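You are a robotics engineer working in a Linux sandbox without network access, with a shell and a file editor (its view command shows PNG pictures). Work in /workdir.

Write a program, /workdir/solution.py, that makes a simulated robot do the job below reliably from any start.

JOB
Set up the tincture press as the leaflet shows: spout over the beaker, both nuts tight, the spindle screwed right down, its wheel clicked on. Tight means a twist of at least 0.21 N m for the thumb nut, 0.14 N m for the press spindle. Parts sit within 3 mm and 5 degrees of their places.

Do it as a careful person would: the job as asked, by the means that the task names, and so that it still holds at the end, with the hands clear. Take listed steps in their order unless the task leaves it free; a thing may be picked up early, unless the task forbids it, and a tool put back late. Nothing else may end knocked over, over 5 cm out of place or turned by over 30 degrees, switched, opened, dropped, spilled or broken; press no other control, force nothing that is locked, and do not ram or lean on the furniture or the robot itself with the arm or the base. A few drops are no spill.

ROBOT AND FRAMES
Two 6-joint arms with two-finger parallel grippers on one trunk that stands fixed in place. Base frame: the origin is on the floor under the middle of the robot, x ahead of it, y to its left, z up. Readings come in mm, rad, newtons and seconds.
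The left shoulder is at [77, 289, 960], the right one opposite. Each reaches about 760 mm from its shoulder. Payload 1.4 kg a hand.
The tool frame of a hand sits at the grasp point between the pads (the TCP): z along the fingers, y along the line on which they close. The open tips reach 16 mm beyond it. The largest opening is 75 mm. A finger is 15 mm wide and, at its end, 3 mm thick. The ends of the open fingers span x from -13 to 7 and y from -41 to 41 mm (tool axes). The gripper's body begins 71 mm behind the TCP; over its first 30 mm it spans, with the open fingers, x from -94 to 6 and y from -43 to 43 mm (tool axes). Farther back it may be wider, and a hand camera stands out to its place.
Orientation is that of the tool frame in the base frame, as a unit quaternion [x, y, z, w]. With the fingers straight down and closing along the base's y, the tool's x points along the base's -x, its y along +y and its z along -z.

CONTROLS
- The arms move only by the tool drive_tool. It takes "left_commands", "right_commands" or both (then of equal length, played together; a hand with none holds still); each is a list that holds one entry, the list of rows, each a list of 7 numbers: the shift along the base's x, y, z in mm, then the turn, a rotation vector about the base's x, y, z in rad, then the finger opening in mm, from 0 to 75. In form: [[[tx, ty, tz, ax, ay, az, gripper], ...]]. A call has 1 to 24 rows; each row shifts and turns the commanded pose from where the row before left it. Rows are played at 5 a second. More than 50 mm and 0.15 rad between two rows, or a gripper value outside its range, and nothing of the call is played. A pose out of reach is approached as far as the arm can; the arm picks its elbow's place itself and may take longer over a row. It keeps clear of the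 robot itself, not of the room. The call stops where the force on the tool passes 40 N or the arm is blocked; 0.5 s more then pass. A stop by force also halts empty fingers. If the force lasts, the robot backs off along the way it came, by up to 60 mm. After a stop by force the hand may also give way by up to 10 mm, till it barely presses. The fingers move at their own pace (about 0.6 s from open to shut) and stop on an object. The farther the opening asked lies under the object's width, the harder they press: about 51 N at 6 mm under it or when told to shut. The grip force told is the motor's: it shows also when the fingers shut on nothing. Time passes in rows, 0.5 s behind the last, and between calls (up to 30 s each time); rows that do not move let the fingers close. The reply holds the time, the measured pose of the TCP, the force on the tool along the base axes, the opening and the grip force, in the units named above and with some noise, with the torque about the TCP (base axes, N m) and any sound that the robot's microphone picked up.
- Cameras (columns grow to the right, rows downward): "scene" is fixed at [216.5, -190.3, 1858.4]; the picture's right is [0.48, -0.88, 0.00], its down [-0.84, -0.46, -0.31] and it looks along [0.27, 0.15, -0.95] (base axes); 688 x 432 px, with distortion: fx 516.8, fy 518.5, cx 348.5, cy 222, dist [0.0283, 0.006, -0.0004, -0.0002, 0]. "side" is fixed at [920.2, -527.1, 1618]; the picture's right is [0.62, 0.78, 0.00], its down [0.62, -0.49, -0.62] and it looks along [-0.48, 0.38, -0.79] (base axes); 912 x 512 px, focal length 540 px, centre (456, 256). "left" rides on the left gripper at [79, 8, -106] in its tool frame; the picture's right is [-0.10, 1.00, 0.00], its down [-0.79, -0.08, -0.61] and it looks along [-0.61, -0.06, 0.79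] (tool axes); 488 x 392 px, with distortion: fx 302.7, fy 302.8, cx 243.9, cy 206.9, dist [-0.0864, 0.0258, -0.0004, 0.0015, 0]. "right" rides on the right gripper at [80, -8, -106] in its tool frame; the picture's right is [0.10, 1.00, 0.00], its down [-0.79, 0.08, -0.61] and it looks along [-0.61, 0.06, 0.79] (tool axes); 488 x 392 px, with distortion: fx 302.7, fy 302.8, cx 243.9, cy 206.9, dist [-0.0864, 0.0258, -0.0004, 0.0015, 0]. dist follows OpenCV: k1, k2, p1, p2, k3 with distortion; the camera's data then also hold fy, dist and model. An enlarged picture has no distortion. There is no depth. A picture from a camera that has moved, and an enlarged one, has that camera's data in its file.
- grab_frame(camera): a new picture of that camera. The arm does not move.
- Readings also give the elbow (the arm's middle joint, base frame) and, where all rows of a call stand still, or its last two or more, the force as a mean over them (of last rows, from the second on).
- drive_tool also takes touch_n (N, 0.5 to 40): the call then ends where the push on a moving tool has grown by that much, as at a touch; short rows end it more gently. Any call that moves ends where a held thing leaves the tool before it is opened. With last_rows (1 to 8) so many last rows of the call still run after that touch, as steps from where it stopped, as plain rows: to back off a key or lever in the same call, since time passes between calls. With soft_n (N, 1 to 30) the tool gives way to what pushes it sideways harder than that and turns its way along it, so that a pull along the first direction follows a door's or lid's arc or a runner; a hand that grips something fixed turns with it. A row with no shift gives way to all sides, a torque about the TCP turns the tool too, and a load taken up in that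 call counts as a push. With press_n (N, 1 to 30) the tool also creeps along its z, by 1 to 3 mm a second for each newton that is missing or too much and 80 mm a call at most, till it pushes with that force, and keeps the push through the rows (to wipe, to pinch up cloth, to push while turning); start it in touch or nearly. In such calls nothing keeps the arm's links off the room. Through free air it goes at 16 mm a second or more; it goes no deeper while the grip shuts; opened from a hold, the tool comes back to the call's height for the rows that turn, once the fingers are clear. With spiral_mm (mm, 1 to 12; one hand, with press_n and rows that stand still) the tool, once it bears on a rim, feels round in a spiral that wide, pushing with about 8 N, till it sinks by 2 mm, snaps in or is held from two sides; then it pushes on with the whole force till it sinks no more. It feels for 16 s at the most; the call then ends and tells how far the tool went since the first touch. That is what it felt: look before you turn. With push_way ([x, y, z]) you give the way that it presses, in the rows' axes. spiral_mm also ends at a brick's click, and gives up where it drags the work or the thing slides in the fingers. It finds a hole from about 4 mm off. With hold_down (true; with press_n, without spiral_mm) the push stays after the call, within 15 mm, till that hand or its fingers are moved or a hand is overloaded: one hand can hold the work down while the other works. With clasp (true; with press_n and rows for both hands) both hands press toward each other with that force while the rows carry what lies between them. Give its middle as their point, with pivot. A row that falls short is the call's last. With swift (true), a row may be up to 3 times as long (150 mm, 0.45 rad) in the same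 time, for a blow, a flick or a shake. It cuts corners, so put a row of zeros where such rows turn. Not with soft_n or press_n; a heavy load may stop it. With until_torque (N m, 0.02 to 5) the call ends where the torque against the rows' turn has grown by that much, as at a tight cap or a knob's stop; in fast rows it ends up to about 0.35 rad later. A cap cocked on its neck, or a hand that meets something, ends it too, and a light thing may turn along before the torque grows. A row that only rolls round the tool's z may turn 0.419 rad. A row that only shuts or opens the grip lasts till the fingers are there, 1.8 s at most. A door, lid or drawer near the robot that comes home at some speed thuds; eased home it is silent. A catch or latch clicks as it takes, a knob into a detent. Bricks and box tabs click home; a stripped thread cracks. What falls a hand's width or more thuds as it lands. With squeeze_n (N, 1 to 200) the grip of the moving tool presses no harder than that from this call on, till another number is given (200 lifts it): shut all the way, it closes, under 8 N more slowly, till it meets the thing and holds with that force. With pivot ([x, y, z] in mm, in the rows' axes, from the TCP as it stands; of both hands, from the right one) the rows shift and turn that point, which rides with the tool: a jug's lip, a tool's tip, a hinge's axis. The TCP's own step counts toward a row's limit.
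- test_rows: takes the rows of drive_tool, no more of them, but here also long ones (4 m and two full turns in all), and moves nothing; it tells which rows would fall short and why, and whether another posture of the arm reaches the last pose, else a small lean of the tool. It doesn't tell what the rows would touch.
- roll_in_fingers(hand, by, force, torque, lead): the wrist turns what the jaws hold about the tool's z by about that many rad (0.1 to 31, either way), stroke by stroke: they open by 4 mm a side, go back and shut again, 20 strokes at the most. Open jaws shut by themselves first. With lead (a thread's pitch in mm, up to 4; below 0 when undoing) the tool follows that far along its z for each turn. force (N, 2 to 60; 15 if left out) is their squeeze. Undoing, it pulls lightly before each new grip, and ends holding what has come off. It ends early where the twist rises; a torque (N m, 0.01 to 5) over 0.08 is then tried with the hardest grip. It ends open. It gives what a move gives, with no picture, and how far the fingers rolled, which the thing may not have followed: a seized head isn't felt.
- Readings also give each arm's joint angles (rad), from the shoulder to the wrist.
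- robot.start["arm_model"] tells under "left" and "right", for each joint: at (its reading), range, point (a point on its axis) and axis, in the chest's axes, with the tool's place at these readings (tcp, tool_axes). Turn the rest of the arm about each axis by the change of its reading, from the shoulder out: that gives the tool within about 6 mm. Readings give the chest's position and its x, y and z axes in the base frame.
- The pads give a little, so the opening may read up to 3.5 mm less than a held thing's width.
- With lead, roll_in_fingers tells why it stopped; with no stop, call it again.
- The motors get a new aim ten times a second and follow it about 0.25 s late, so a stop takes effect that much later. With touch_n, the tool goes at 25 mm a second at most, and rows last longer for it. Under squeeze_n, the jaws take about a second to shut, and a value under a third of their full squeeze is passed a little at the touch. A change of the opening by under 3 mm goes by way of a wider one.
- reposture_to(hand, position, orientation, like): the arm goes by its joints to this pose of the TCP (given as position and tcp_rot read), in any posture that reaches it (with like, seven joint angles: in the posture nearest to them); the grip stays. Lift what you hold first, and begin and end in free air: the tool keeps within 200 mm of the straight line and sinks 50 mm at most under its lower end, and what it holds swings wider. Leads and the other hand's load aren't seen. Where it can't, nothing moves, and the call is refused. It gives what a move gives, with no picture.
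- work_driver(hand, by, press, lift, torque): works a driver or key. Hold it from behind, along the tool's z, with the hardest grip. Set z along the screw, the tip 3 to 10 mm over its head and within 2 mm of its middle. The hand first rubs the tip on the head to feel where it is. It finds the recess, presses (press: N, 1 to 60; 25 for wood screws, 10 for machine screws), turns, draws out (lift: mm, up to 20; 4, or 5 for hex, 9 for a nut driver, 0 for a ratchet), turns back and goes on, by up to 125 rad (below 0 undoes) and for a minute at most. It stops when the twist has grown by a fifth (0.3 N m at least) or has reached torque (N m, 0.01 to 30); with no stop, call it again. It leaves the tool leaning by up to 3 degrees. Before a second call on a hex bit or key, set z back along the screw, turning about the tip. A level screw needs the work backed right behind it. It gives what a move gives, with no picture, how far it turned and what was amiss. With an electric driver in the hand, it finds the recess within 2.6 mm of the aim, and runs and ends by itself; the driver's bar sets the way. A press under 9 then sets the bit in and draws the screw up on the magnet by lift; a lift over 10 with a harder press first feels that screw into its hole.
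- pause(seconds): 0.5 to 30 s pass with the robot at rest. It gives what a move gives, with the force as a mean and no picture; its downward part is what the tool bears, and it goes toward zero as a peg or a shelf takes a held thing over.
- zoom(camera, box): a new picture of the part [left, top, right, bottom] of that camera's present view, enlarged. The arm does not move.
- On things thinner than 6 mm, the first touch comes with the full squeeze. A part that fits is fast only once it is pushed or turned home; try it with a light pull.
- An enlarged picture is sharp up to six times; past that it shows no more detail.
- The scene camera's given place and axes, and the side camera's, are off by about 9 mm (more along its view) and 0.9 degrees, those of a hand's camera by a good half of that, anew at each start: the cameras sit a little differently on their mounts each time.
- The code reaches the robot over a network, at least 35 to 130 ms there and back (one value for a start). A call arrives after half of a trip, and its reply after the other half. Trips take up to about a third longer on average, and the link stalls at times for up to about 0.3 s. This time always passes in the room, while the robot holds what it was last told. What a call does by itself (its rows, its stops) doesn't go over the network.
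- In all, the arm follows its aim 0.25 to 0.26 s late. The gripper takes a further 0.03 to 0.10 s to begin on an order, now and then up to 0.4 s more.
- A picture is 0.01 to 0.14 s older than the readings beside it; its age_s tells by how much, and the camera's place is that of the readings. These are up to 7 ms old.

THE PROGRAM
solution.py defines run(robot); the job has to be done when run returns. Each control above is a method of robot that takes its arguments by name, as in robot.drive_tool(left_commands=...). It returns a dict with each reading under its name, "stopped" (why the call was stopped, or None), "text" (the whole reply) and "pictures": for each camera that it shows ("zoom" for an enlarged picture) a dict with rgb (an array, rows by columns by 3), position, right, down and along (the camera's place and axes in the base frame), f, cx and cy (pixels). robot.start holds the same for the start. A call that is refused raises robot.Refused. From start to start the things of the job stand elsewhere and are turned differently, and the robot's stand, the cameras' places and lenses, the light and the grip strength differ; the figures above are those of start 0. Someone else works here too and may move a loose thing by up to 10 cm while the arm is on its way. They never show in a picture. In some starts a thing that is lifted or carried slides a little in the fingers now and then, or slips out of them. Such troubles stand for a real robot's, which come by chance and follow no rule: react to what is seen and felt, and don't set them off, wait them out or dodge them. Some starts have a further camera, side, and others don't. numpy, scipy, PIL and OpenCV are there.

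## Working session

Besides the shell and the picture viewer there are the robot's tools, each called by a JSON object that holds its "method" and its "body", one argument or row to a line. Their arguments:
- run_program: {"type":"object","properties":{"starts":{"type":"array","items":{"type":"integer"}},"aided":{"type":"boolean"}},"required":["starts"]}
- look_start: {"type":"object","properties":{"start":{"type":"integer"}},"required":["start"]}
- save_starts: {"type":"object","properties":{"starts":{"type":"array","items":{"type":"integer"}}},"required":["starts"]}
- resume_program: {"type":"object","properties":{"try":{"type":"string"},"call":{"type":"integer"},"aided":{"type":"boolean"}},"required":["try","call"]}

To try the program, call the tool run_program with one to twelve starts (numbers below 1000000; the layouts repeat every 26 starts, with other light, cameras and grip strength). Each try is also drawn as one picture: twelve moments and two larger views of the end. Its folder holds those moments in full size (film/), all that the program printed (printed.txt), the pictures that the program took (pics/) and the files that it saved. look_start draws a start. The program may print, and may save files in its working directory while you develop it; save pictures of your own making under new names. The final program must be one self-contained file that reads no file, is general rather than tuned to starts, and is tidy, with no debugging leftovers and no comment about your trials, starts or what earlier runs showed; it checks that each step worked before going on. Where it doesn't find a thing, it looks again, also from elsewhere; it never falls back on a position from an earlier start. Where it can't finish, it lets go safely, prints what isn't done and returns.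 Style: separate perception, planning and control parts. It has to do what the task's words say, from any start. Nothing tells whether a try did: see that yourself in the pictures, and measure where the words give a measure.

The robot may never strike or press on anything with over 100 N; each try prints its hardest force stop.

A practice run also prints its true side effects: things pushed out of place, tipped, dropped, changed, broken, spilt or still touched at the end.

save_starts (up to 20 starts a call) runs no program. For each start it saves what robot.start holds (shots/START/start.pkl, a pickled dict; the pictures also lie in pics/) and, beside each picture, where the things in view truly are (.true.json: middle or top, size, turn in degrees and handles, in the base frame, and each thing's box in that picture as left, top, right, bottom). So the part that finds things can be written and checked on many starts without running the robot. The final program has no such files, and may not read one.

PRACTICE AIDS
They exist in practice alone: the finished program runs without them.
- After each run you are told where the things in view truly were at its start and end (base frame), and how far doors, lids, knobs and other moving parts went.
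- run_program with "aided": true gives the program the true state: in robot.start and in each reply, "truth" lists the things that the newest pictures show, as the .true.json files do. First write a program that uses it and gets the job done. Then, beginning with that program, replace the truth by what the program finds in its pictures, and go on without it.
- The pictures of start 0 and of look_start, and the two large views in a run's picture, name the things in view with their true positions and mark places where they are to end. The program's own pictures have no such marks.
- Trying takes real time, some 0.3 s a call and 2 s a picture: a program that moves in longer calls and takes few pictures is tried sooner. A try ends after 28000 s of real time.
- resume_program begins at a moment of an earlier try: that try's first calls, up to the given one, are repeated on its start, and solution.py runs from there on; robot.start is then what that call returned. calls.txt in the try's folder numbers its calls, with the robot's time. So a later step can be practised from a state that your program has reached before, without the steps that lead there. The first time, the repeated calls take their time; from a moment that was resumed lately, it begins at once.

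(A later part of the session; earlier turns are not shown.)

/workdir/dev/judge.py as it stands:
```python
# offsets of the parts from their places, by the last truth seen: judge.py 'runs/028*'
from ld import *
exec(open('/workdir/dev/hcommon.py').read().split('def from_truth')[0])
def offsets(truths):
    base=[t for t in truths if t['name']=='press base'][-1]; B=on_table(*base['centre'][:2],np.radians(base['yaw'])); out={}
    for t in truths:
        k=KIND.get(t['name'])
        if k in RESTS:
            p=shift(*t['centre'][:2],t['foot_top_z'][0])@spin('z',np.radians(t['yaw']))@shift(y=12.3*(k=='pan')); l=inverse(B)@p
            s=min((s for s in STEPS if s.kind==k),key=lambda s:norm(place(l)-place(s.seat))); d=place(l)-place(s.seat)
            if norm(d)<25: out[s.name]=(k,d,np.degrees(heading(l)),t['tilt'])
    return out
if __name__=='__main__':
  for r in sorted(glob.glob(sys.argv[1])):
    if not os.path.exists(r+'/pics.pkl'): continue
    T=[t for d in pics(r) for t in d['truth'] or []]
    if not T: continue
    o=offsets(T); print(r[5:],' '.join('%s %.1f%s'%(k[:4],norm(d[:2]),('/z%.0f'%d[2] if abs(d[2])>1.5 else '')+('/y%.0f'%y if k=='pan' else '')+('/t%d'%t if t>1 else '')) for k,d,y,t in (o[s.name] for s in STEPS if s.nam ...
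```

```bash
cd /workdir; cat src/10_geom.py
```

```text
# ======================================================================================
# Geometry
# ======================================================================================

TABLE = 740.0
BOARD_TOP = TABLE + 8.0
UP = np.array([0.0, 0.0, 1.0])
norm, inverse = np.linalg.norm, np.linalg.inv


def shift(x=0.0, y=0.0, z=0.0):
    """Translation; the arguments may be arrays."""
    x, y, z = np.broadcast_arrays(x, y, z)
    pose = np.zeros(x.shape + (4, 4)) + np.eye(4)
    pose[..., 0, 3], pose[..., 1, 3], pose[..., 2, 3] = x, y, z
    return pose


def spin(axis, angle):
    """Rotation about 'x', 'y' or 'z'; the angle may be an array."""
    i, j = {'x': (1, 2), 'y': (2, 0), 'z': (0, 1)}[axis]
    pose = np.zeros(np.shape(angle) + (4, 4)) + np.eye(4)
    pose[..., i, i] = pose[..., j, j] = np.cos(angle)
    pose[..., j, i] = np.sin(angle)
    pose[..., i, j] = -np.sin(angle)
    return pose


def yaws(count, whole=2 * np.pi):
    return spin('z', np.arange(count) * whole / count)


def motion(vector):
    """Pose from a rotation vector and a shift."""
    pose = shift(*vector[3:])
    pose[:3, :3] = Rotation.from_rotvec(vector[:3]).as_matrix()
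    return pose


def as_vector(pose):
    return np.concatenate([Rotation.from_matrix(pose[..., :3, :3]).as_rotvec(), pose[..., :3, 3]], -1)


def apply(pose, points):
    """Points (n, 3) under one pose or under an array of poses."""
    return np.asarray(points, float) @ np.swapaxes(pose[..., :3, :3], -1, -2) + pose[..., None, :3, 3]


def box_corners(low, high):
    return np.array(list(itertools.product(*zip(low, high))), float)


def place(pose, point=(0.0, 0.0, 0.0)):
    return pose[..., :3, :3] @ np.asarray(point, float) + pose[..., :3, 3]


def heading(pose):
    return np.arctan2(pose[..., 1, 0], pose[..., 0, 0])


def lean(pose):
    """Angle between the z axis of a pose and the vertical."""
    return np.arccos(np.clip(pose[..., 2, 2], -1, 1))


def wrap(angle):
    return (angle + np.pi) % (2 * np.pi) - np.pi


def turned_about(point, rotation_vector):
    return shift(*point) @ motion(np.r_[rotation_vector, 0, 0, 0]) @ shift(*-np.asarray(point))


def between(first, last, count):
    """Poses on the straight way from first (left out) to last."""
    step = as_vector(inverse(first) @ last)
    return np.array([first @ motion(step * k / count) for k in range(1, count + 1)])


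def lathe(*profile, at=(0.0, 0.0)):
    """A turned body, given by the corners (radius, height) of its section, anticlockwise."""
    return np.array(profile, float), np.array(at, float)


def ring(x, y, radius, z, step):
    """Points on a level circle, and its directions there."""
    a = np.linspace(0, 2 * np.pi, max(10, int(2 * np.pi * radius / step)), endpoint=False)
    return np.c_[x + radius * np.cos(a), y + radius * np.sin(a), z + 0 * a], np.c_[-np.sin(a), np.cos(a), 0 * a]


class Shape:
    """A rigid body of turned pieces, boxes and further edges (wires), with its origin in the middle of its foot."""

    def __init__(self, lathes=(), boxes=(), wires=()):
        self.boxes = np.array(boxes, float).reshape(-1, 2, 3)
        self.lines = [pair for wire in wires for pair in zip(np.array(wire, float), np.array(wire[1:], float))]
        for box, k, i, j in itertools.product(self.boxes, range(3), range(2), range(2)):
            line = box.copy()
            line[:, k - 1], line[:, k - 2] = box[i, k - 1], box[j, k - 2]
            self.lines.append(line)
        circles, self.bends, flanks, tubes = [], [], [], []
        for profile, at in lathes:
            pairs = list(zip(profile, np.roll(profile, -1, 0)))
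            normals = [np.array([b[1] - a[1], a[0] - b[0]]) / norm(b - a) for a, b in pairs]
            for (r, z), before, after in zip(profile, np.roll(normals, 1, 0), normals):
                if r > 0 and before @ after > 0.9:
                    self.bends.append(((*at, r, z), np.array([before, after])))
                elif r > 0:
                    circles.append((*at, r, z))
            flanks += [(*at, *a, *b) for a, b in pairs if b[1] > a[1] and min(a[0], b[0]) > 0]
            levels = np.unique(profile[:, 1])
            for low, high in zip(levels, levels[1:]):
                walls = [(a, b) for a, b in pairs if min(a[1], b[1]) <= low and max(a[1], b[1]) >= high]
                slices = 1 + int(max(abs(a[0] - b[0]) for a, b in walls) / 3)
                cuts = np.linspace(low, high, slices + 1)
                for z0, z1 in zip(cuts, cuts[1:]):
                    radii = np.sort([[a[0] + (b[0] - a[0]) * (z - a[1]) / (b[1] - a[1]) for a, b in walls]
                                     for z in (z0, z1)])
                    inner, outer = radii[:, 0].max(), radii[:, -1].min()
                    tubes.append((*at, min(inner, outer - 0.7), outer, z0, z1))
        self.circles, self.flanks = np.reshape(circles, (-1, 4)), np.reshape(flanks, (-1, 6))
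        self.tubes = np.reshape(tubes, (-1, 6))
        self.samples = {}
        points = np.vstack([self.creases(3.0)[0]] + [ring(*circle, 3.0)[0] for circle, _ in self.bends])
        self.skin = points
        self.middle = (points.min(0) + points.max(0)) / 2
        self.radius = norm(points - self.middle, axis=1).max()
        self.height = points[:, 2].max()
        self.spread = norm(points[:, :2], axis=1).max()
        self.symmetric = not self.lines and not self.circles[:, :2].any()
        self.looks = yaws(1)

    def creases(self, step):
        """Points on the sharp edges, and the directions of the edges there."""
        if step not in self.samples:
            rings = [ring(*circle, step) for circle in self.circles]
            points, tangents = [entry[0] for entry in rings], [entry[1] for entry in rings]
            for first, last in self.lines:
                count = max(1, int(norm(last - first) / step))
                points.append(first + (np.arange(count)[:, None] + 0.5) / count * (last - first))
                tangents.append(np.tile((last - first) / norm(last - first), (count, 1)))
            self.samples[step] = np.vstack(points), np.vstack(tangents)
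        return self.samples[step]

    def outline(self, eye, step):
        """The creases together with the silhouettes of the turned pieces as seen from eye."""
        points, tangents = ([part] for part in self.creases(step))
        for circle, normals in self.bends:
            round_points, along = ring(*circle, step)
            view = eye - round_points
            facing = np.c_[(view * np.cross(along, UP)).sum(1), view[:, 2]] @ normals.T
            points.append(round_points[facing.prod(1) < 0])
            tangents.append(along[facing.prod(1) < 0])
        for x, y, r0, z0, r1, z1 in self.flanks:
            cosine = (r0 + (r1 - r0) * (eye[2] - z0) / (z1 - z0)) / (np.hypot(eye[0] - x, eye[1] - y) + 1e-9)
            count = int(np.hypot(r1 - r0, z1 - z0) / step)
            if abs(cosine) < 1 and count:
                for a in np.arctan2(eye[1] - y, eye[0] - x) + np.arccos(cosine) * np.array([1, -1]):
                    out = np.array([np.cos(a), np.sin(a), 0])
                    way = (r1 - r0) * out + (z1 - z0) * UP
                    points.append([x, y, z0] + r0 * out + (np.arange(count)[:, None] + 0.5) / count * way)
                    tangents.append(np.tile(way / norm(way), (count, 1)))
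        return np.vstack(points), np.vstack(tangents)

    def hides(self, points, eye, skin=0.15):
        """Which of the points have a piece of the body between them and the eye."""
        ray = (eye - points)[:, None] + 1e-9
        start = points[:, None]
        hidden = np.zeros(len(points), bool)
        if len(self.tubes):
            inner, outer, low, high = self.tubes[:, 2:].T
            ends = np.stack([(low + skin - start[..., 2]), (high - skin - start[..., 2])]) / ray[..., 2]
            near, far = np.maximum(ends.min(0), 0), np.minimum(ends.max(0), 1)
            off = start[..., :2] - self.tubes[:, :2]
            a, b, c = (ray[..., :2] ** 2).sum(-1), (off * ray[..., :2]).sum(-1), (off ** 2).sum(-1)
            least, first, last = (c + t * (2 * b + t * a) for t in (np.clip(-b / a, near, far), near, far))
            beyond_bore = (inner == 0) | (np.maximum(first, last) > (inner + skin) ** 2)
            hidden |= ((near < far) & (least < (outer - skin) ** 2) & beyond_bore).any(1)
        if len(self.boxes):
            ends = np.stack([self.boxes[:, 0] + skin - start, self.boxes[:, 1] - skin - start]) / ray
            hidden |= (np.maximum(ends.min(0).max(-1), 0) < np.minimum(ends.max(0).min(-1), 1)).any(1)
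        return hidden

    def distance(self, points):
        """Signed distance of the points from the body."""
        least = np.full(len(points), np.inf)
        for x, y, inner, outer, low, high in self.tubes:
            r = np.hypot(points[:, 0] - x, points[:, 1] - y)
            across = np.maximum(r - outer, inner - r) if inner else r - outer
            along = np.maximum(points[:, 2] - high, low - points[:, 2])
            outside = np.hypot(np.maximum(across, 0), np.maximum(along, 0))
            least = np.minimum(least, outside + np.minimum(np.maximum(across, along), 0))
        for low, high in self.boxes:
            gap = np.maximum(points - high, low - points)
            least = np.minimum(least, norm(np.maximum(gap, 0), axis=1) + np.minimum(gap.max(1), 0))
        return least


class Star(Shape):
    """A turned body whose rims, each (radius of the tips, radius of the notches, height), have so many tips.

    It is handled like a round one; looks holds the turns about its axis in which it looks different.
    """

    def __init__(self, profile, rims, tips):
        super().__init__([lathe(*profile)])
        turns = yaws(2 * tips)
        corners = [[place(turn, (rim[k % 2], 0, rim[2])) for k, turn in enumerate(turns)] for rim in rims]
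        self.lines = [(wire[k - 1], wire[k]) for wire in corners for k in range(len(wire))]
        self.lines += [(low[k], high[k]) for low, high in zip(corners, corners[1:]) for k in range(0, len(low), 2)]
        self.circles = self.circles[self.circles[:, 2] < min(rim[1] for rim in rims) - 2]
        self.flanks, self.samples, self.looks = self.flanks[:1], {}, yaws(5, 2 * np.pi / tips)


class Easel(Shape):
    """A sheet that leans back over a foot plate; the room under it counts as filled."""

    def __init__(self, width, depth, height, top):
        x, y = width / 2, depth / 2
        super().__init__(wires=[[(-x, -y, 3), (x, -y, 3), (x, top, height), (-x, top, height), (-x, -y, 3)]])
        self.hull = Shape(boxes=[((-x, -y, 0), (x, y, height))])
        self.foot, self.normal = np.array([0, -y, 5]), np.array([0, -height, top + y]) / np.hypot(height, top + y)
        self.middle, self.radius = self.hull.middle, self.hull.radius

    def distance(self, points):
        return np.maximum(self.hull.distance(points), (points - self.foot) @ self.normal)


POST_X, POST_Y, POST_TOP, SHOULDER = 66.3, 31.3, 189.0, 103.8
RING_Y, PLATE, BEAKER_SEAT, PAN_SEAT = -39.3, 11.8, 14.0, 70.0
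POST = (0, PLATE), (9, PLATE), (9, SHOULDER), (4.9, SHOULDER), (4.9, POST_TOP), (0, POST_TOP)
BAR_SEAT, BAR_TOP, BUSH_TOP = 161.8, 15.8, 21.0
WHEEL_TIPS = 14

SHAPES = {
    'base': Shape([lathe(*POST, at=(POST_X, POST_Y)), lathe(*POST, at=(-POST_X, POST_Y)),
                   lathe((0, PLATE), (30, PLATE), (21.9, 23), (21.9, 60.5), (30, 69.3), (30, 74.9), (24.9, 74.9),
                         (24.9, PAN_SEAT), (0, PAN_SEAT), at=(0, POST_Y)),
                   lathe((23.3, PLATE), (26.9, PLATE), (26.9, 17.5), (23.3, 17.5), at=(0, RING_Y))],
                  [((-88, -69, 0), (88, 69, PLATE))]),
    'beaker': Shape([lathe((0, 0), (22.2, 0), (22.2, 41.6), (19.6, 41.6), (19.6, 3.5), (0, 3.5))]),
    'strainer': Shape([lathe((0, 0), (13, 0), (16.2, 4), (16.2, 14), (23.7, 14), (23.7, 23.1), (22.4, 23.1),
                             (22.4, 15.1), (14.9, 15.1), (14.9, 4.4), (9.8, 1.6), (0, 1.6))]),
    'pan': Shape([lathe((0, 0), (24, 0), (24, 5.5), (42, 5.5), (42, 23), (40.5, 23), (40.5, 10), (0, 10))]
                 + [lathe((0, 10), (3.1, 10), (3.1, 13), (1.5, 17.2), (0, 17.2), at=corner)
                    for corner in itertools.product((-23.5, 23.5), repeat=2)],
                 [((7, -66.6, 7), (9.3, -41, 22.2)), ((-9.3, -66.6, 7), (-7, -41, 22.2))]),
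    'basket': Shape([lathe((26.7, 0), (29.1, 0), (29.1, 56.2), (26.7, 56.2))]),
    'pouch': Shape([lathe((0, 0), (17, 0), (22.1, 2.4), (24.1, 8.5), (24.1, 35.5), (22.1, 41.6), (17, 44), (0, 44))]),
    'ram': Shape([lathe((0, 0), (25.7, 0), (25.7, 12.7), (10.9, 12.7), (10.9, 34), (0, 34))]),
    'sleeve': Shape([lathe((6.2, 0), (9.9, 0), (9.9, 58), (6.2, 58))]),
    'bar': Shape([lathe((8.6, BAR_TOP), (13, BAR_TOP), (13, BUSH_TOP), (8.6, BUSH_TOP))]
                 + [lathe((5.7, 0), (5.71, 0), (5.7, BAR_TOP), at=(x, 0)) for x in (-POST_X, POST_X)],
                 [((-82, -15, 0), (82, 15, BAR_TOP))]),
    'nut': Shape([lathe((5.2, 0), (9, 0), (9, 4), (14.8, 4), (14.8, 16), (5.2, 16))]),
    'spindle': Shape([lathe((0, 0), (6.5, 0), (6.5, 44.7), (13.7, 44.7), (13.7, 56.8), (5.9, 56.8), (5.9, 67),
                            (0, 67))]),
    'wheel': Star([(0, 0), (12, 0), (12, 13.5), (26.6, 13.5), (26.6, 21.4), (23.9, 24), (0, 24)],
                  [(28.5, 26.6, 13.5), (28.5, 26.6, 21.4), (25.6, 23.9, 24)], WHEEL_TIPS),
    'board': Shape(boxes=[((-125, -160, 0), (125, 160, 8))]),
    'leaflet': Easel(420, 193, 265, 56),
    'ring': Shape([lathe((16.6, 0), (24, 0), (24, 17), (16.6, 17))]),
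    'block': Shape([lathe((7.6, 23.9), (7.61, 23.9), (7.6, 24))], [((-20, -20, 0), (20, 20, 24))]),
    'pin': Shape([lathe((0, 0), (4.5, 0), (4.5, 14), (0, 14))]),
    'trunk': Shape([lathe((0, 860), (35, 860), (35, 1800), (0, 1800), at=(-60, 0))],
                   [((-100, -415, 790), (162, 415, 858))]),
    'finger': Shape(wires=[[(5.8, 0, 15.1), (5.8, 2.7, 15.1), (5.8, 5.2, 1.1), (6, 7.4, -12), (6.2, 12.6, -24.9),
                            (6, 18.6, -38.9)],
                           [(-5.1, 0, 15.1), (-12.8, 0, 7.1), (-23.2, 0.3, -4.9), (-38, 1.4, -20.9), (-49, 2, -35)]]),
}


class Thing:
    """A body in the room, as far as it is known."""

    def __init__(self, kind, pose):
        self.kind, self.pose = kind, pose

    @property
    def shape(self):
        return SHAPES[self.kind]

    @property
    def middle(self):
        return place(self.pose, self.shape.middle)

    @property
    def looks(self):
        """The thing in those turns about its axis that only its outline tells apart."""
        return [Thing(self.kind, self.pose @ turn) for turn in self.shape.looks]


# The leans, in degrees, in which a part can rest on a level face.
RESTS = {'beaker': (0, 90, 180), 'strainer': (0, 47, 180), 'pan': (0, 180), 'basket': (0, 90), 'pouch': (0, 90),
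         'ram': (0, 124.5, 180), 'sleeve': (0, 90), 'bar': (0,), 'nut': (0, 90, 180), 'spindle': (0, 81),
         'wheel': (0, 38.5, 90, 180)}


REVERSIBLE = 'basket', 'pouch', 'sleeve'


def levelled(part):
    """The part's pose, tipped about its middle into the nearest of its rests."""
    tip = min((np.radians(RESTS[part.kind]) - lean(part.pose)), key=abs)
    axis = np.cross(UP, part.pose[:3, 2]) + 1e-12
    pose = turned_about(part.middle, tip * axis / norm(axis)) @ part.pose
    if part.shape.symmetric and abs(pose[2, 2]) < 0.9:
        pose = pose @ spin('z', np.arctan2(-pose[2, 1], -pose[2, 0]))
    return pose


def upright(part):
    return lean(part.pose) < 0.6


def reversed_part(part):
    """The part turned end for end."""
    return Thing(part.kind, part.pose @ shift(z=part.shape.height) @ spin('y', np.pi))


def resting_poses(kind, angle, turns):
    """Poses, one for each turn about the vertical, of a part that leans by angle on the plane z = 0."""
    poses = turns @ spin('y', angle) @ shift(*-SHAPES[kind].middle)
    return shift(z=-apply(poses[0], SHAPES[kind].skin)[:, 2].min()) @ poses


def ground(points, things):
    """Height of the table, a board or the base's plate under each point."""
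    height = np.full(points.shape[:-1], TABLE)
    for thing in things:
        if thing.kind in ('board', 'base'):
            corner = thing.shape.boxes[0, 1]
            inside = (corner[:2] - abs(apply(inverse(thing.pose), points)[..., :2])).min(-1)
            height = np.maximum(height, TABLE + corner[2] * np.clip(inside / 2 + 0.5, 0, 1))
    return height


def rest(part, things, tipping=True):
    """The pose in which the part comes to rest where it is; over an edge it tips as long as that lowers it."""
    pose = levelled(part)
    points = apply(pose, part.shape.skin) - part.middle
    if not tipping:
        return shift(z=ground(part.middle[None], things)[0] - part.middle[2] - points[:, 2].min()) @ pose
    points = points[points[:, 2] < points[:, 2].min() + 20]
    ways, tips = np.arange(24) * np.pi / 12, np.radians(np.arange(0, 36, 2))
    turns = spin('z', ways)[:, None] @ spin('y', tips) @ spin('z', -ways)[:, None]
    tipped = apply(turns, points) + part.middle
    rises = (ground(tipped, things) - tipped[..., 2]).max(-1)
    falling = np.cumprod(rises < np.minimum.accumulate(rises, 1) + 0.6, 1) > 0
    best = np.unravel_index(np.where(falling, rises + 2 * tips, np.inf).argmin(), rises.shape)
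    return shift(*part.middle + rises[best] * UP) @ turns[best] @ shift(*-part.middle) @ pose


FINGERTIP = 16.0
FINGER_BACK = (-72, -57, -52, -39, -17, 8, 16), (-96, -96, -75, -50, -30, -10, -3)
FINGER_THICKNESS = (-44, -26, -11, 1, 16), (25, 14, 8, 5, 3)


def finger_balls():
    """Balls (x, y, z, radius) that fill the finger on the +y side of the shut hand."""
    balls, z = [], FINGERTIP - 2
    while z > -72:
        r = max(2.0, np.interp(z, *FINGER_THICKNESS) / 2)
        back = np.interp(z, *FINGER_BACK)
        balls += [(x, r, z, r) for x in np.linspace(back + r, 7 - r, 1 + int((7 - back) / (1.7 * r)))]
        z -= 1.7 * r
    return np.array(balls)


FINGER = finger_balls()
PALM = np.array([(x, y, -81, 11) for x in np.linspace(-85, -3, 6) for y in np.linspace(-34, 34, 5)]
                + [(-44, 0, z, 31) for z in (-105, -130)] + [(x, 0, -122, 12) for x in range(-10, 70, 15)]
                + [(85, 0, -120, 26), (-44, 0, -185, 56)], float)


def hand_balls(opening):
    finger = FINGER + [0, opening / 2, 0, 0]
    return np.vstack([finger, finger * [1, -1, 1, 1], PALM])


def ball_corners(centres, radii):
    """Points whose hull holds the balls."""
    ways = np.array([way for way in itertools.product((-1, 0, 1), repeat=3) if any(way)])
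    ways = 1.1 * ways / norm(ways, axis=1, keepdims=True)
    return (np.array(centres)[:, None] + np.reshape(radii, (-1, 1, 1)) * ways).reshape(-1, 3)


def behind_fingers(points, eye, opening):
    """Which of the points a finger hides from the eye, all in tool axes."""
    hidden = np.zeros(len(points), bool)
    for side, depth in itertools.product((-1, 1), (0.3, 3.5, 8, 14)):
        t = (side * (opening / 2 + depth) - points[:, 1]) / (eye[1] - points[:, 1] + 1e-9)
        x, _, z = (points + t[:, None] * (eye - points)).T
        hidden |= ((t > 0) & (t < 1) & (z < FINGERTIP + 2) & (x < 9) & (x > np.interp(z, *FINGER_BACK) - 2)
                   & (depth < np.interp(z, *FINGER_THICKNESS) + 2))
    return hidden
```

```bash
cd /workdir; cat src/80_skills.py
```

```text
# ======================================================================================
# Control: the skills
# ======================================================================================

SQUEEZE = {'beaker': 25, 'strainer': 18, 'pan': 45, 'basket': 25, 'pouch': 20, 'ram': 30, 'sleeve': 30, 'bar': 50,
           'nut': 45, 'spindle': 45, 'wheel': 60}
SHARP_EDGED = 'beaker', 'basket', 'ram', 'sleeve', 'bar'
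RUNNING_SQUEEZE, FULL_SQUEEZE, WRIST_FRICTION = 12, 200, 0.09


def sits(step, off, held=False):
    """Whether a part with this turn and shift from its seat is in it; one that is still held is judged harder."""
    tilt, yaw = norm(off[:2]), 0.0 if SHAPES[step.kind].symmetric else abs(off[2])
    play = 6.0 if step.kind == 'pouch' else 4.5 if step.kind == 'strainer' and held else 3.2
    play = 2.6 if step.kind in ('strainer', 'basket') and not held else play
    rise = 3.0 if step.torque else np.clip(0.4 * step.entry, 2.0 if held else 2.8, 5.0)
    slant = 0.16 if step.kind == 'pouch' else 0.07 if held else 0.085
    return tilt < slant and yaw < 0.055 and norm(off[3:5]) < play and off[5] < rise


class Skills(Room):
    """Taking, putting, screwing and dragging, each guided by the hand's camera."""

    # ---- taking

    def inspect(self, arm, part):
        """Measures a loose part from close by; one that is not there is forgotten."""
        picture = arm.picture(part.middle, part.shape.radius + 30)
        if self.perched(part):
            thing = locate_placed(picture, part, self.press)[1]
        else:
            thing = locate(picture, part, self.others(part), 24)[1]
        score = conviction(picture, thing, neighbours(part, self.others(part)))
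        D.p('inspect', part.kind, score, 'shift', thing.middle - part.middle, 'at', thing.middle, 'lean', np.degrees(lean(thing.pose)), D.true(thing), D.pic(part.kind, picture, [thing], self.others(part))) #DBG
        if score < (0.33 if part.kind in SHARP_EDGED else 0.19):
            self.forget(part)
            raise Setback(f'the {part.kind} is not where it was')
        part.pose = thing.pose

    def take(self, side, part, pick):
        arm, things, perched = self.use(side), self.obstacles(part), self.perched(part)
        D.p('take', part.kind, side, 'cost', pick.cost, 'tilt', np.degrees(np.arctan2(pick.grip.tools[0, 2, 0], -pick.grip.tools[0, 2, 2])), 'open', pick.opening, 'back', pick.back) #DBG
        for _ in range(3):
            self.travel(arm, arm.model.joints(shift(*pick.back) @ part.pose @ pick.tool), pick.opening)
            self.inspect(arm, part)
            pick = best_pick(arm.model, part, pick.grip, things, arm.tool)
            if pick is None:
                raise Setback(f'the {part.kind} cannot be taken as planned')
            tool = part.pose @ pick.tool
            if norm(arm.error(shift(*pick.back) @ tool, (0, 0, 0)) * [100, 100, 100, 1, 1, 1]) < 25:
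                break
        arm.opening = pick.opening
        arm.follow(arm.model.joints(np.array([shift(*pick.back * share) @ tool for share in (0.9, 0.6, 0.3, 0)])), 14.0)
        pose, score = locate_held(self.close_up(arm, part), part, arm.tool, self.press[1:])
        D.p('between', score, as_vector(inverse(part.pose) @ pose) * MM) #DBG
        if score < 0.2:
            raise Setback(f'the {part.kind} is not between the fingers')
        part.pose = pose
        arm.settle(pose @ pick.tool, (0, 0, 10), np.array([20, 20, 20, 0.8, 0.8, 0.8]), 1.0)
        held = inverse(arm.tool) @ pose
        arm.set_fingers(0, squeeze_n=SQUEEZE[part.kind])
        D.p('width', arm.width, pick.grip.width) #DBG
        if abs(arm.width + 1 - pick.grip.width) > 5:
            arm.set_fingers(pick.opening)
            arm.back_off()
            if not perched:
                self.forget(part)
            raise Setback(f'the fingers missed the {part.kind}')
        self.things.remove(part)
        arm.load, arm.grip = Thing(part.kind, shift(y=-place(held @ pick.tool)[1]) @ held), pick.grip
        if perched and self.holds_fast(arm):
            self.placed = self.let_go(arm, arm.held.pose)
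            raise Setback(f'the {part.kind} is stuck on the press')
        arm.move(shift(*pick.back * 0.7) @ arm.tool)
        self.check_load(arm, self.close_up(arm, arm.held), loose=pick.grip.cost > 6)
        return arm

    @staticmethod
    def close_up(arm, part):
        return arm.picture(part.middle, max(part.shape.radius + 12, 42))

    def check_load(self, arm, picture, loose=False):
        """Measures how the held part lies in the fingers."""
        pose, score = locate_held(picture, arm.held, arm.tool, self.press[1:], loose)
        if score < 0.3 and not loose:
            return self.check_load(arm, picture, loose=True)
        D.p('load', score, as_vector(shift(z=-8) @ inverse(arm.tool) @ pose @ inverse(arm.load.pose) @ shift(z=8)) * MM, 'w', arm.width, D.pic('load', picture, [Thing(arm.load.kind, pose)], self.press[1:])) #DBG
        if arm.width < arm.grip.width - 8 or (score < 0.2 and arm.grip.width < 8):
            kind, arm.load = arm.load.kind, None
            raise Setback(f'the {kind} is no longer held')
        arm.load.pose = inverse(arm.tool) @ pose

    # ---- putting

    def let_go(self, arm, pose):
        """Opens the fingers as far as they have room; returns the part, which now has this pose."""
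        part, arm.load = Thing(arm.load.kind, pose), None
        self.things.append(part)
        arm.relax()
        arm.set_fingers(arm.grip.width + RELEASE_SPARE)
        if arm.width < arm.opening - 4:
            D.p('HEMMED', arm.width, arm.opening) #DBG
            arm.set_fingers(arm.width - 1)
        return part

    def set_down(self, arm, pose):
        """Puts the load on the table."""
        kind, hold = arm.load.kind, inverse(arm.load.pose)
        cost, pose = best_put(arm.model, kind, hold, arm.grip.width, pose, 18, self.obstacles(), False)
        if cost == np.inf:
            raise Setback(f'the {kind} cannot be put down as it is held')
        self.come_down_to(arm, shift(z=18) @ pose @ hold)
        self.check_load(arm, self.close_up(arm, arm.held))
        arm.move(shift(z=-3) @ pose @ inverse(arm.load.pose), 6.0)
        D.p('down', arm.held.middle, as_vector(inverse(pose) @ arm.held.pose) * MM) #DBG
        if norm(place(arm.held.pose) - place(pose)) > 10:
            arm.back_off()
            raise Setback(f'the {kind} does not get down to the table')
        self.let_go(arm, rest(arm.held, self.things, tipping=False))
        arm.back_off()

    def transfer(self, part, way):
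        D.p('transfer', part.kind, 'to', place(way.end), 'lean', np.degrees(lean(way.end))) #DBG
        part.pose = way.start
        self.set_down(self.take(way.side, part, way.pick), way.end)

    def clear_away(self, part, allowed):
        """Moves a part to one of the allowed spots."""
        takers = cheapest_first((grip.cost + tilt_cost(grip.tools[0]), side, grip)
                                for side in self.arms for grip in grips(part.kind))
        way = (plan_regrasp(self.models, part, takers, self.obstacles(part), allowed)
               or not upright(part) and plan_righting(self.models, part, self.obstacles(part)))
        if not way:
            raise Setback(f'the {part.kind} cannot be moved out of the way')
        self.transfer(part, way)

    # ---- fitting

    def sight_press(self, arm, pictures, pose, hiders):
        """Where a pose on the press lies for this arm, going by its pictures (the last one a wide one)."""
        move = slide_search(pictures[-1], self.press, 12, hiders, level=False)[0]
        more, score = fit(pictures, moved(self.press, move), pose, [0.008] * 3 + [2.5] * 3, hiders)
        D.p('press', score, 'drift', as_vector(inverse(pose) @ more @ move @ pose) * MM, [D.pic('press', p, moved(self.press, more @ move) + hiders) for p in pictures]) #DBG
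        if score < 0.28:
            raise Setback('the press is not as expected')
        return more @ move @ pose

    def sight_seat(self, arm, pose, loose=False):
        """Measures the load and the press in the same pictures; returns the pose on the press as this arm has it."""
        close = arm.picture(arm.held.middle - 8 * UP, max(arm.load.shape.radius + 20, 45))
        self.check_load(arm, close, loose)
        return self.sight_press(arm, [close, arm.picture(arm.held.middle, 500)], pose, [arm.held])

    def sight_placed(self, arm, pose):
        """Measures the placed part; returns its turn and shift from a pose, and that pose as this arm has it."""
        part = self.placed
        close = arm.picture(part.middle, max(part.shape.radius + 20, 45))
        seat = self.sight_press(arm, [close, arm.picture(part.middle, 500)], pose, [part])
        drift = seat @ inverse(pose)
        score, thing = locate_placed(close, Thing(part.kind, drift @ part.pose), moved(self.press, drift))
        D.p('placed', score, as_vector(inverse(seat) @ thing.pose) * MM, D.true(thing), D.pic('placed', close, [thing], moved(self.press, drift))) #DBG
        if score < 0.2:
            self.things.remove(part)
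            self.placed = None
            raise Setback(f'the {part.kind} is not on the press')
        part.pose = inverse(drift) @ thing.pose
        return as_vector(inverse(seat) @ thing.pose), seat

    @staticmethod
    def offset(arm, seat):
        """Turn and shift of the load from its seat."""
        return as_vector(inverse(seat) @ arm.held.pose)

    def enter(self, arm, step, seat, aside):
        """Lines the load up just over where it engages, aside mm off along the view; lowers it if that worked."""
        foot, view = place(arm.load.pose), (arm.tool @ arm.model.mount)[:3, 2] * [1, 1, 0]
        goal = shift(*(step.entry * UP + aside * view / (norm(view) + 0.05))) @ seat @ inverse(arm.load.pose)
        q = arm.model.joints(goal)
        high = abs(place(goal, foot)[2] - SHOULDER_HEIGHT) < 110
        hover = arm.model.tool(q - arm.shoulder_step(q, foot, 4)) if high else shift(z=4) @ goal
        arm.move(hover, 6.0)
        arm.settle(hover, foot, np.array([25, 25, 80 if step.kind in ('bar', 'pan') else 5, 1, 1, 0.4]), 0.65)
        D.p('hover', self.offset(arm, seat) * MM) #DBG
        if norm(arm.error(hover, foot) * [40, 40, 15, 1, 1, 0.6]) > 4.5:
            return False
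        if high:
            arm.sink(foot, self.offset(arm, seat)[5] - step.entry + 6)
        else:
            arm.move(shift(z=-6) @ goal, 6.0)
        D.p('entered', self.offset(arm, seat) * MM) #DBG
        return True

    def lower(self, arm, seat, height, wiggles):
        """Brings the load down to a height over its seat, wiggling it where it catches; tells whether it got there."""
        for attempt in range(wiggles + 1):
            arm.move(shift(z=height or -3) @ seat @ inverse(arm.load.pose), 7.0)
            reached = self.offset(arm, seat)[5]
            D.p('lowered', self.offset(arm, seat) * MM, arm.force) #DBG
            if reached < height + 2.2:
                return True
            if attempt < wiggles:
                goal = shift(z=max(reached - 7, height - 4)) @ seat @ inverse(arm.load.pose)
                arm.wiggle(goal, place(seat), 2.0 + attempt, 0.015 * (not arm.load.shape.symmetric))
                D.p('wiggled', self.offset(arm, seat) * MM) #DBG
        return False

    def tries_to_enter(self, arm, step, pose):
        """Brings the load to the mouth of its seat again and again; each time gives the seat as this arm has it."""
        for attempt, aside in enumerate((0, 0, 0.9, -0.9, 1.8, -1.8)):
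            seat = self.sight_seat(arm, pose, loose=attempt > 0)
            if self.enter(arm, step, seat, aside):
                yield seat
            arm.move(shift(z=step.entry + HOVER - self.offset(arm, seat)[5]) @ arm.tool, 8.0)
        raise Setback(f'the {step.kind} does not go in')

    def insert(self, arm, step, pose):
        """Puts the load into its seat."""
        for attempt, seat in enumerate(self.tries_to_enter(arm, step, pose)):
            if step.kind in ('sleeve', 'bar') and self.offset(arm, seat)[5] > step.entry - 2.5:
                self.feel_in(arm, seat)
            if (self.offset(arm, seat)[5] < step.entry - 2
                    or attempt and self.lower(arm, seat, max(step.entry - 7, 0), 1)):
                self.lower(arm, seat, step.release, 3)
            seat = self.sight_seat(arm, pose, loose=True)
            D.p('inserted', self.offset(arm, seat) * MM) #DBG
            if sits(step, self.offset(arm, shift(z=step.release) @ seat), held=True):
                return self.centre(arm, step, pose, seat)

    def centre(self, arm, step, pose, seat):
        """Eases a load that has play in its seat to the middle of that, just off its floor."""
        twist = 0 if arm.load.shape.symmetric else 35
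        for attempt in range(3 * (step.kind not in ('sleeve', 'bar'))):
            if norm(self.offset(arm, seat) * [0, 0, twist, 1, 1, 0]) < 0.9 + 0.3 * attempt:
                return
            goal = shift(z=step.release + 1.2) @ seat @ inverse(arm.load.pose)
            arm.settle(goal, place(arm.load.pose), np.array([20, 20, 3 + twist, 1, 1, 0.6]), 0.55)
            seat = self.sight_seat(arm, pose)
            D.p('centred', self.offset(arm, seat) * MM) #DBG

    def feel_in(self, arm, seat):
        """Feels round for the mouth of the seat, if the load is near enough to find it."""
        if norm(self.offset(arm, seat)[3:5]) < 4:
            arm.press(6, spiral_mm=4)
            D.p('felt', self.offset(arm, seat) * MM, D.true(arm.held)) #DBG

    @staticmethod
    def holds_fast(arm):
        """Whether the load stays where it is under a light pull."""
        start = arm.tool
        with suppress(Blocked):
            arm.move(shift(z=10) @ start, 6.0)
        rise = place(arm.tool)[2] - place(start)[2]
        D.p('pull', rise, arm.force) #DBG
        if rise < 5:
            arm.move(start, 6.0)
        return rise < 5

    # ---- screwing

    @staticmethod
    def turn(arm, start, hold, angle, lead, torque):
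        """Turns a part clockwise from a pose, sinking by lead for each rad; tells whether it stayed under a torque."""
        angles = np.linspace(0, angle, 1 + int(np.ceil(angle / 0.143)))[1:]
        tools = start @ shift(z=-lead * angles) @ spin('z', -angles) @ hold
        free = arm.run(arm.model.joints(tools), until_torque=torque)
        D.p('stroke', free, as_vector(inverse(tools[-1]) @ arm.tool) * MM, arm.force, 'Mz %.2f' % arm.moment[2], 'lag6 %.1f' % ((arm.aim - arm.read)[5] * 1e3), arm.width) #DBG
        return free

    def start_thread(self, arm, step, pose, stroke):
        """Sets the load on its thread and gives it a first turn; returns its height over its seat."""
        for seat in self.tries_to_enter(arm, step, pose):
            if norm(self.offset(arm, seat)[3:5]) > 1.2:
                self.feel_in(arm, seat)
            off = self.offset(arm, self.sight_seat(arm, pose, loose=True))
            D.p('on thread', off * MM) #DBG
            if sits(step, off - [0, 0, 0, 0, 0, step.entry - 2], held=True):
                hold = inverse(arm.load.pose)
                with suppress(Blocked):
                    self.turn(arm, shift(z=off[5] - 3) @ seat, hold, stroke, step.pitch / (2 * np.pi), 0.25)
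                if self.holds_fast(arm):
                    return off[5] - step.pitch * stroke / (2 * np.pi)
                arm.move(shift(z=8) @ arm.tool)
                self.travel(arm, arm.model.joints(shift(z=step.entry + HOVER) @ pose @ hold))

    @staticmethod
    def tighten(arm, axis, torque):
        """Turns on in small steps till the twist is well over a torque; returns the twist that was reached."""
        start, twists = arm.tool, [0.0]
        for angle in np.arange(1, 25) * 0.025:
            arm.run(arm.model.joints(np.array([turned_about(axis, -angle * UP) @ start] * 3)))
            twists.append(arm.moment[2] - WRIST_FRICTION)
            if min(twists[-2:]) > 1.4 * torque or twists[-1] > 2.3 * torque:
                break
        D.p('tighten', np.array(twists[1:]) * 100, 'turned %.0f' % (-as_vector(arm.tool @ inverse(start))[2] * 1e3), arm.force, 'lag6 %.1f' % ((arm.aim - arm.read)[5] * 1e3)) #DBG
        arm.relax()
        return np.mean(twists[-2:])

    def screw_down(self, arm, step, grip, pose, stroke):
        """Runs the placed part down in strokes with a light grip till it is snug, then tightens it with a hard one."""
        part, hold, lead = self.placed, grip.tools[0], step.pitch / (2 * np.pi)
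        off, seat = self.sight_placed(arm, pose)
        height, snug, twist = off[5], False, 0.0
        arm.move(shift(z=height) @ seat @ hold, 12.0)
        for _ in range(int(1.3 * step.entry / (lead * stroke)) + 8):
            guess = Thing(part.kind, shift(z=height) @ seat)
            picture = self.close_up(arm, guess)
            score, thing = locate_placed(picture, guess, self.press[1:], 5)
            off = as_vector(inverse(seat) @ thing.pose)
            D.p('  seen', score, off * MM, 'height', height, D.true(thing), D.pic('screw', picture, [thing], self.press[1:])) #DBG
            if score < 0.2:
                raise Setback(f'the {part.kind} is not on its thread')
            seat, height = seat @ shift(*off[3:5] / 3), (height + off[5]) / 2
            part.pose = shift(z=height) @ pose
            arm.settle(shift(z=height) @ seat @ hold, (0, 0, 10), np.array([15, 15, 2, 0.7, 0.7, 0.7]), 1.2, 2)
            arm.set_fingers(0, squeeze_n=FULL_SQUEEZE if snug else RUNNING_SQUEEZE)
            if abs(arm.width + 1 - grip.width) > 5:
                raise Setback(f'the fingers missed the {part.kind}')
            if snug:
                twist = self.tighten(arm, place(seat), step.torque)
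                snug = twist > step.torque / 2
            else:
                snug = not self.turn(arm, shift(z=height - 0.5) @ seat, hold, stroke, lead, 0.15)
            arm.set_fingers(grip.width + 16)
            if twist > 1.4 * step.torque:
                return
            turned = (0.5 - heading(inverse(seat) @ arm.tool @ inverse(hold))) % (2 * np.pi) - 0.5
            height -= lead * turned
            back = np.linspace(turned, 0, 1 + int(np.ceil(abs(turned) / 0.4)))
            arm.run(arm.model.joints(shift(z=height) @ seat @ spin('z', -np.r_[back, 0]) @ hold), swift=True)
        raise Setback(f'the {part.kind} does not get tight')

    def click_on(self, arm, step, pose):
        """Pushes the wheel onto the spindle till it is heard to snap in, or holds under a pull."""
        arm.sounds.clear()
        for seat in self.tries_to_enter(arm, step, pose):
            if self.offset(arm, seat)[5] > step.entry - 3.5:
                self.feel_in(arm, seat)
            else:
                self.lower(arm, seat, 0, 0)
            for force in (10, 18):
                if self.offset(arm, seat)[5] < step.entry - 4 and not arm.heard('snap'):
                    arm.press(force)
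            D.p('wheel', arm.sounds, self.offset(arm, seat) * MM, D.true(arm.held)) #DBG
            if arm.heard('snap') or (self.offset(arm, seat)[5] < 3 and self.holds_fast(arm)):
                return

    # ---- dragging

    def drag(self, pull):
        """Takes the base by a post and pulls it over the table."""
        arm = self.use(pull.side)
        D.p('drag', pull.side, pull.way, 'from', place(self.base.pose), np.degrees(heading(self.base.pose)), 'to', place(pull.end), np.degrees(heading(pull.end))) #DBG
        self.travel(arm, arm.model.joints(shift(*pull.back) @ pull.tool), POST_OPENING)
        tool = self.sight_press(arm, [arm.picture(place(pull.tool), 500)], pull.tool, [])
        arm.move(tool, 12.0)
        arm.set_fingers(0, squeeze_n=40)
        D.p('post width', arm.width) #DBG
        try:
            if abs(arm.width - 17) > 5:
                raise Setback('the fingers missed the post')
            goal, lead = shift(*pull.way) @ tool, 20 * pull.way / norm(pull.way) + 7 * UP
            for _ in range(4):
                arm.move(shift(*lead) @ goal, 8.0)
                D.p('dragged', place(arm.tool) - place(goal), arm.force, lead) #DBG
                short = (place(goal) - place(arm.tool)) * [1, 1, 0]
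                if short @ pull.way < 12 * norm(pull.way):
                    break
                lead += short * min(0.8, 30 / norm(short)) + np.clip(arm.force[2] + 6, -4, 8) * UP
        except Blocked:
            pass
        finally:
            arm.relax()
            self.shift_press(trail(self.base.pose, pull.post, (place(arm.tool) - place(tool)) * [1, 1, 0])[-1]
                             @ inverse(self.base.pose))
            arm.set_fingers(POST_OPENING)
            with suppress(Setback):
                arm.move(shift(*pull.back) @ arm.tool)
```

```bash
cd /workdir; cat src/90_job.py; grep -n "SETBACK\|DONE\|TROUBLE\|STOP" runs/032_start31/log.txt | cut -c1-220; python3 dev/judge.py 'runs/032*'
```

```text
# ======================================================================================
# Control: the job
# ======================================================================================

class Job(Skills):
    """Goes through the leaflet's steps; after a setback it puts things in order, looks round and tries again."""

    def __init__(self, robot):
        super().__init__(robot)
        self.done, self.last_choice, self.failures, self.failed_pulls = [], None, Counter(), []

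    def work(self):
        self.survey()
        self.calibrate_arms()
        if self.missing():
            self.search()
        D.save(self, 'surveyed') #DBG
        with suppress(Setback):
            self.persist(None, self.bring_base_near)
        D.save(self, 'base') #DBG
        for step in STEPS:
            self.persist(step, partial(self.do, step))
            self.done.append(step)
            D.step_done(self, step) #DBG

    def persist(self, step, action):
        for attempts_left in range(7, -1, -1):
            try:
                return action()
            except Setback as setback:
                D.p('SETBACK', setback) #DBG
                if not attempts_left or (self.vain_searches > 2 and step and step.kind in self.missing()):
                    raise
                self.failures[self.last_choice] += 1
                with suppress(Setback):
                    self.recover(step)

    def recover(self, step):
        """Empties the hands and brings what is known of the table up to date."""
        seat = step and self.seat(step)
        at_seat = step and any(norm(away) < 110 and norm(away[:2]) < 45
                               for away in (place(arm.tool) - place(seat) for arm in self.arms.values()))
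        self.free_hands()
        if at_seat and self.placed is None and step.kind in self.missing() and not self.failures[step]:
            self.failures[step] += 1
            self.placed = Thing(step.kind, shift(z=step.entry * bool(step.torque)) @ seat)
            self.things.append(self.placed)
        self.search()

    def free_hands(self):
        for arm in self.arms.values():
            for attempt in range(4):
                if arm.load:
                    with suppress(Setback):
                        self.put_aside(arm, 3 * attempt)
            if arm.load:
                self.let_go(arm, arm.held.pose)
            if arm.opening < 5:
                arm.set_fingers(arm.width + 16)
            if arm_clearance(arm.model, arm.q, self.obstacles(), arm.opening) < 15:
                arm.back_off()

    def put_aside(self, arm, skipped):
        """Lifts the load clear of the press and sets it down, skipping so many places; one that holds fast is left."""
        foot = place(inverse(self.base.pose) @ arm.held.pose)
        if (abs(foot[:2]) < (88, 69)).all() and foot[2] < STEPS[-1].seat[2, 3] + 2 * HOVER:
            if self.holds_fast(arm):
                self.placed = self.let_go(arm, arm.held.pose)
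                return
            if arm.load.kind in ('sleeve', 'bar', 'pouch') and foot[2] < POST_TOP:
                arm.move(shift(z=POST_TOP + HOVER - foot[2]) @ arm.tool, 8.0)
        self.check_load(arm, self.close_up(arm, arm.held), loose=True)
        part, things = arm.held, self.obstacles()
        for angle, (_, spot) in itertools.product(np.radians(RESTS[part.kind]), itertools.islice(
                handy_places(self.models, [arm.side], part, things), skipped, 40)):
            poses = spot @ resting_poses(part.kind, angle, yaws(12)) if angle else [spot]
            for pose in poses:
                if best_put(arm.model, part.kind, inverse(arm.load.pose), arm.grip.width, pose, 20, things)[0] < np.inf:
                    return self.set_down(arm, pose)

    def bring_base_near(self):
        """Drags the base to where the arms can work on it at ease."""
        for _ in range(12):
            before = awkwardness(self.models, self.base.pose)
            if before < 1.0 + 0.5 * len(self.failed_pulls):
                return
            pull = plan_pull(self.models, self.base, self.obstacles(), self.loose, self.failed_pulls)
            if pull is None:
                return
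            for part in pull.blockers:
                self.clear_away(part, partial(clear_of_plate, pull.poses, part.shape.spread + 45))
            if not pull.blockers:
                self.drag(pull)
                self.search(press_moved=True)
                if awkwardness(self.models, self.base.pose) > 0.85 * before:
                    self.failed_pulls.append(pull)

    def seat(self, step):
        return self.base.pose @ step.seat

    def finishers(self, step, things):
        """The grips that can do a step; those that have failed before come later."""
        return cheapest_first((cost + 3 * self.failures[side, grip], side, grip)
                              for cost, side, grip in finishing_grips(self.models, step, self.seat(step), things))

    def part_for(self, step):
        if not any(part.kind == step.kind for part in self.loose):
            raise Setback(f'the {step.kind} is not in sight')
        return min((part for part in self.loose if part.kind == step.kind),
                   key=lambda part: norm(part.middle - place(self.seat(step))) + 500 * (not upright(part)))

    def fetch(self, step):
        """Takes a part in a grip that can do the step, first setting it down elsewhere or making room if need be."""
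        for _ in range(6):
            part = self.part_for(step)
            things = self.obstacles(part)
            finishers = self.finishers(step, things)
            direct = cheapest_pick(self.models, part, finishers, things)
            if direct:
                self.last_choice = direct[1], direct[2].grip
                return self.take(direct[1], part, direct[2])
            way = (plan_regrasp(self.models, part, finishers, things)
                   or not upright(part) and plan_righting(self.models, part, things))
            if way:
                self.transfer(part, way)
            else:
                self.make_room(part.middle if finishers else place(self.seat(step)), part)
        raise Setback(f'there is no way to take the {step.kind}')

    def make_room(self, point, part):
        """Moves away the loose part nearest to a point where the hand has no room."""
        near = [other for other in self.loose if other is not part and norm((other.middle - point)[:2]) < 150]
        if not near:
            self.forget(part)
            raise Setback(f'the {part.kind} is out of reach')
        self.clear_away(min(near, key=lambda other: norm(other.middle - point)),
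                        lambda spots: norm((spots - point)[:, :2], axis=1) > 170)

    def put_on(self, step):
        """Fetches a part and lets it go in its seat, or started on its thread."""
        arm = self.fetch(step)
        hold = inverse(arm.load.pose)
        cost, pose, stroke = put_at(arm.model, step, self.seat(step), hold, arm.grip.width, self.obstacles(), False)
        D.p('bring', cost, stroke) #DBG
        if cost == np.inf:
            raise Setback(f'the {step.kind} cannot be put on as it is held')
        self.come_down_to(arm, shift(z=step.entry + HOVER) @ pose @ hold)
        height = 0.0
        if step.torque:
            height = self.start_thread(arm, step, pose, stroke)
        elif step.kind == 'wheel':
            self.click_on(arm, step, pose)
        else:
            self.insert(arm, step, pose)
        self.placed = self.let_go(arm, shift(z=height) @ pose)
        arm.back_off()
        return arm, pose

    def return_to(self, step):
        """Brings an open hand over the placed part: (arm, grip, pose of the seated part, stroke's angle)."""
        things = self.obstacles(self.placed)
        finishers = self.finishers(step, things)
        if not finishers:
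            raise Setback(f'the {step.kind} cannot be reached on the press')
        _, side, grip = finishers[0]
        arm, self.last_choice = self.use(side), (side, grip)
        _, pose, stroke = put_at(arm.model, step, self.seat(step), grip.tools[0], grip.width, things)
        height = place(self.placed.pose)[2] - place(pose)[2]
        tool = shift(z=max(height + 24, step.entry)) @ pose @ grip.tools[0]
        self.travel(arm, arm.model.joints(tool), grip.width + 16)
        return arm, grip, pose, stroke

    def do(self, step):
        fresh = self.placed is None
        if fresh:
            arm, pose = self.put_on(step)
        if step.torque or not fresh:
            arm, grip, pose, stroke = self.return_to(step)
        if step.torque:
            self.screw_down(arm, step, grip, pose, stroke)
            arm.back_off()
        if not sits(step, self.sight_placed(arm, pose)[0]):
            if not (fresh or step.torque or step.kind == 'wheel'):
                self.placed = None
            raise Setback(f'the {step.kind} does not sit right')
        self.placed.pose = pose
        self.press.append(self.placed)
        self.placed = None

    def finish(self):
        """Leaves the hands empty and clear, and tells what is not done."""
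        with suppress(Setback):
            self.free_hands()
        for arm in self.arms.values():
            with suppress(Setback):
                self.swing(arm)
        undone = [step.name for step in STEPS if step not in self.done]
        print('Not done: ' + ', '.join(undone) if undone else 'The press is set up.')


def run(robot):
    job = Job(robot)
    try:
        job.work()
    except Setback as setback:
        print(f'Giving up: {setback}.')
    finally:
        job.finish()
151:[220 t475 r1238] DONE beaker in its ring TRUE [434, -64, 775] [754, 796] y164 t0 want [451.8 -60.1 774.8]
174:[244 t500 r1299] DONE strainer on the beaker TRUE [434, -64, 793] [782, 805] y-2 t0 want [451.8 -60.1 793. ]
206:[282 t560 r1427] DONE pan on the pedestal TRUE [428, -121, 822] [810, 833] y173 t0 want [ 445.8 -118.1  821.5]
238:[313 t594 r1509] DONE basket in the pan TRUE [428, -134, 848] [820, 876] y-140 t0 want [ 444.5 -130.4  848.1]
252:[327 t616 r1550] SETBACK the press is not as expected
268:[348 t649 r1626] SETBACK the pouch does not sit right
281:[362 t673 r1683] SETBACK the pouch is not where it was
314:[459 t868 r2082] SETBACK the pouch is not in sight
344:[552 t1056 r2437] SETBACK the pouch is not in sight
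374:[646 t1244 r2764] SETBACK the pouch is not in sight
032_start27 beak 1.0 stra 1.0 pan 0.6/y-1 bask 0.8 pouc 3.0 ram 1.8 slee 1.1 slee 0.6 bar 0.8 nut 1.1 nut 0.6 spin 0.8 whee 0.8
032_start31 beak 1.1 stra 1.1 pan 0.3/y-3 bask 1.5 pouc 0.9
032_start36 beak 1.6 stra 0.6 pan 0.7/y0 bask 1.2 pouc 1.8 ram 1.2 slee 0.5 slee 0.5 bar 0.5 nut 0.5
032_start37 beak 1.7 stra 0.9 pan 1.0/y1 bask 1.0 pouc 3.0 ram 1.0 slee 0.9 slee 0.6 bar 1.0 nut 0.9 nut 0.6 spin 1.0 whee 1.0
032_start39 beak 0.6 stra 1.1 pan 1.0/y-0 bask 1.3 pouc 2.3 ram 1.3 slee 0.7 slee 0.7/t180 bar 0.3 nut 0.7 nut 0.6 spin 0.3 whee 0.3
032_start40 beak 0.7 stra 1.4 pan 0.7/y0 bask 1.0 pouc 1.7 ram 1.0 slee 1.3 slee 0.4 bar 0.3 nut 0.6 nut 0.4 spin 0.3 whee 0.3
032_start41 beak 0.8 stra 1.7 pan 1.7/y1 bask 2.1 pouc 2.2 ram 2.1 slee 1.3 slee 0.7 bar 0.9 nut 1.3 nut 0.7 spin 0.9 whee 0.9
```

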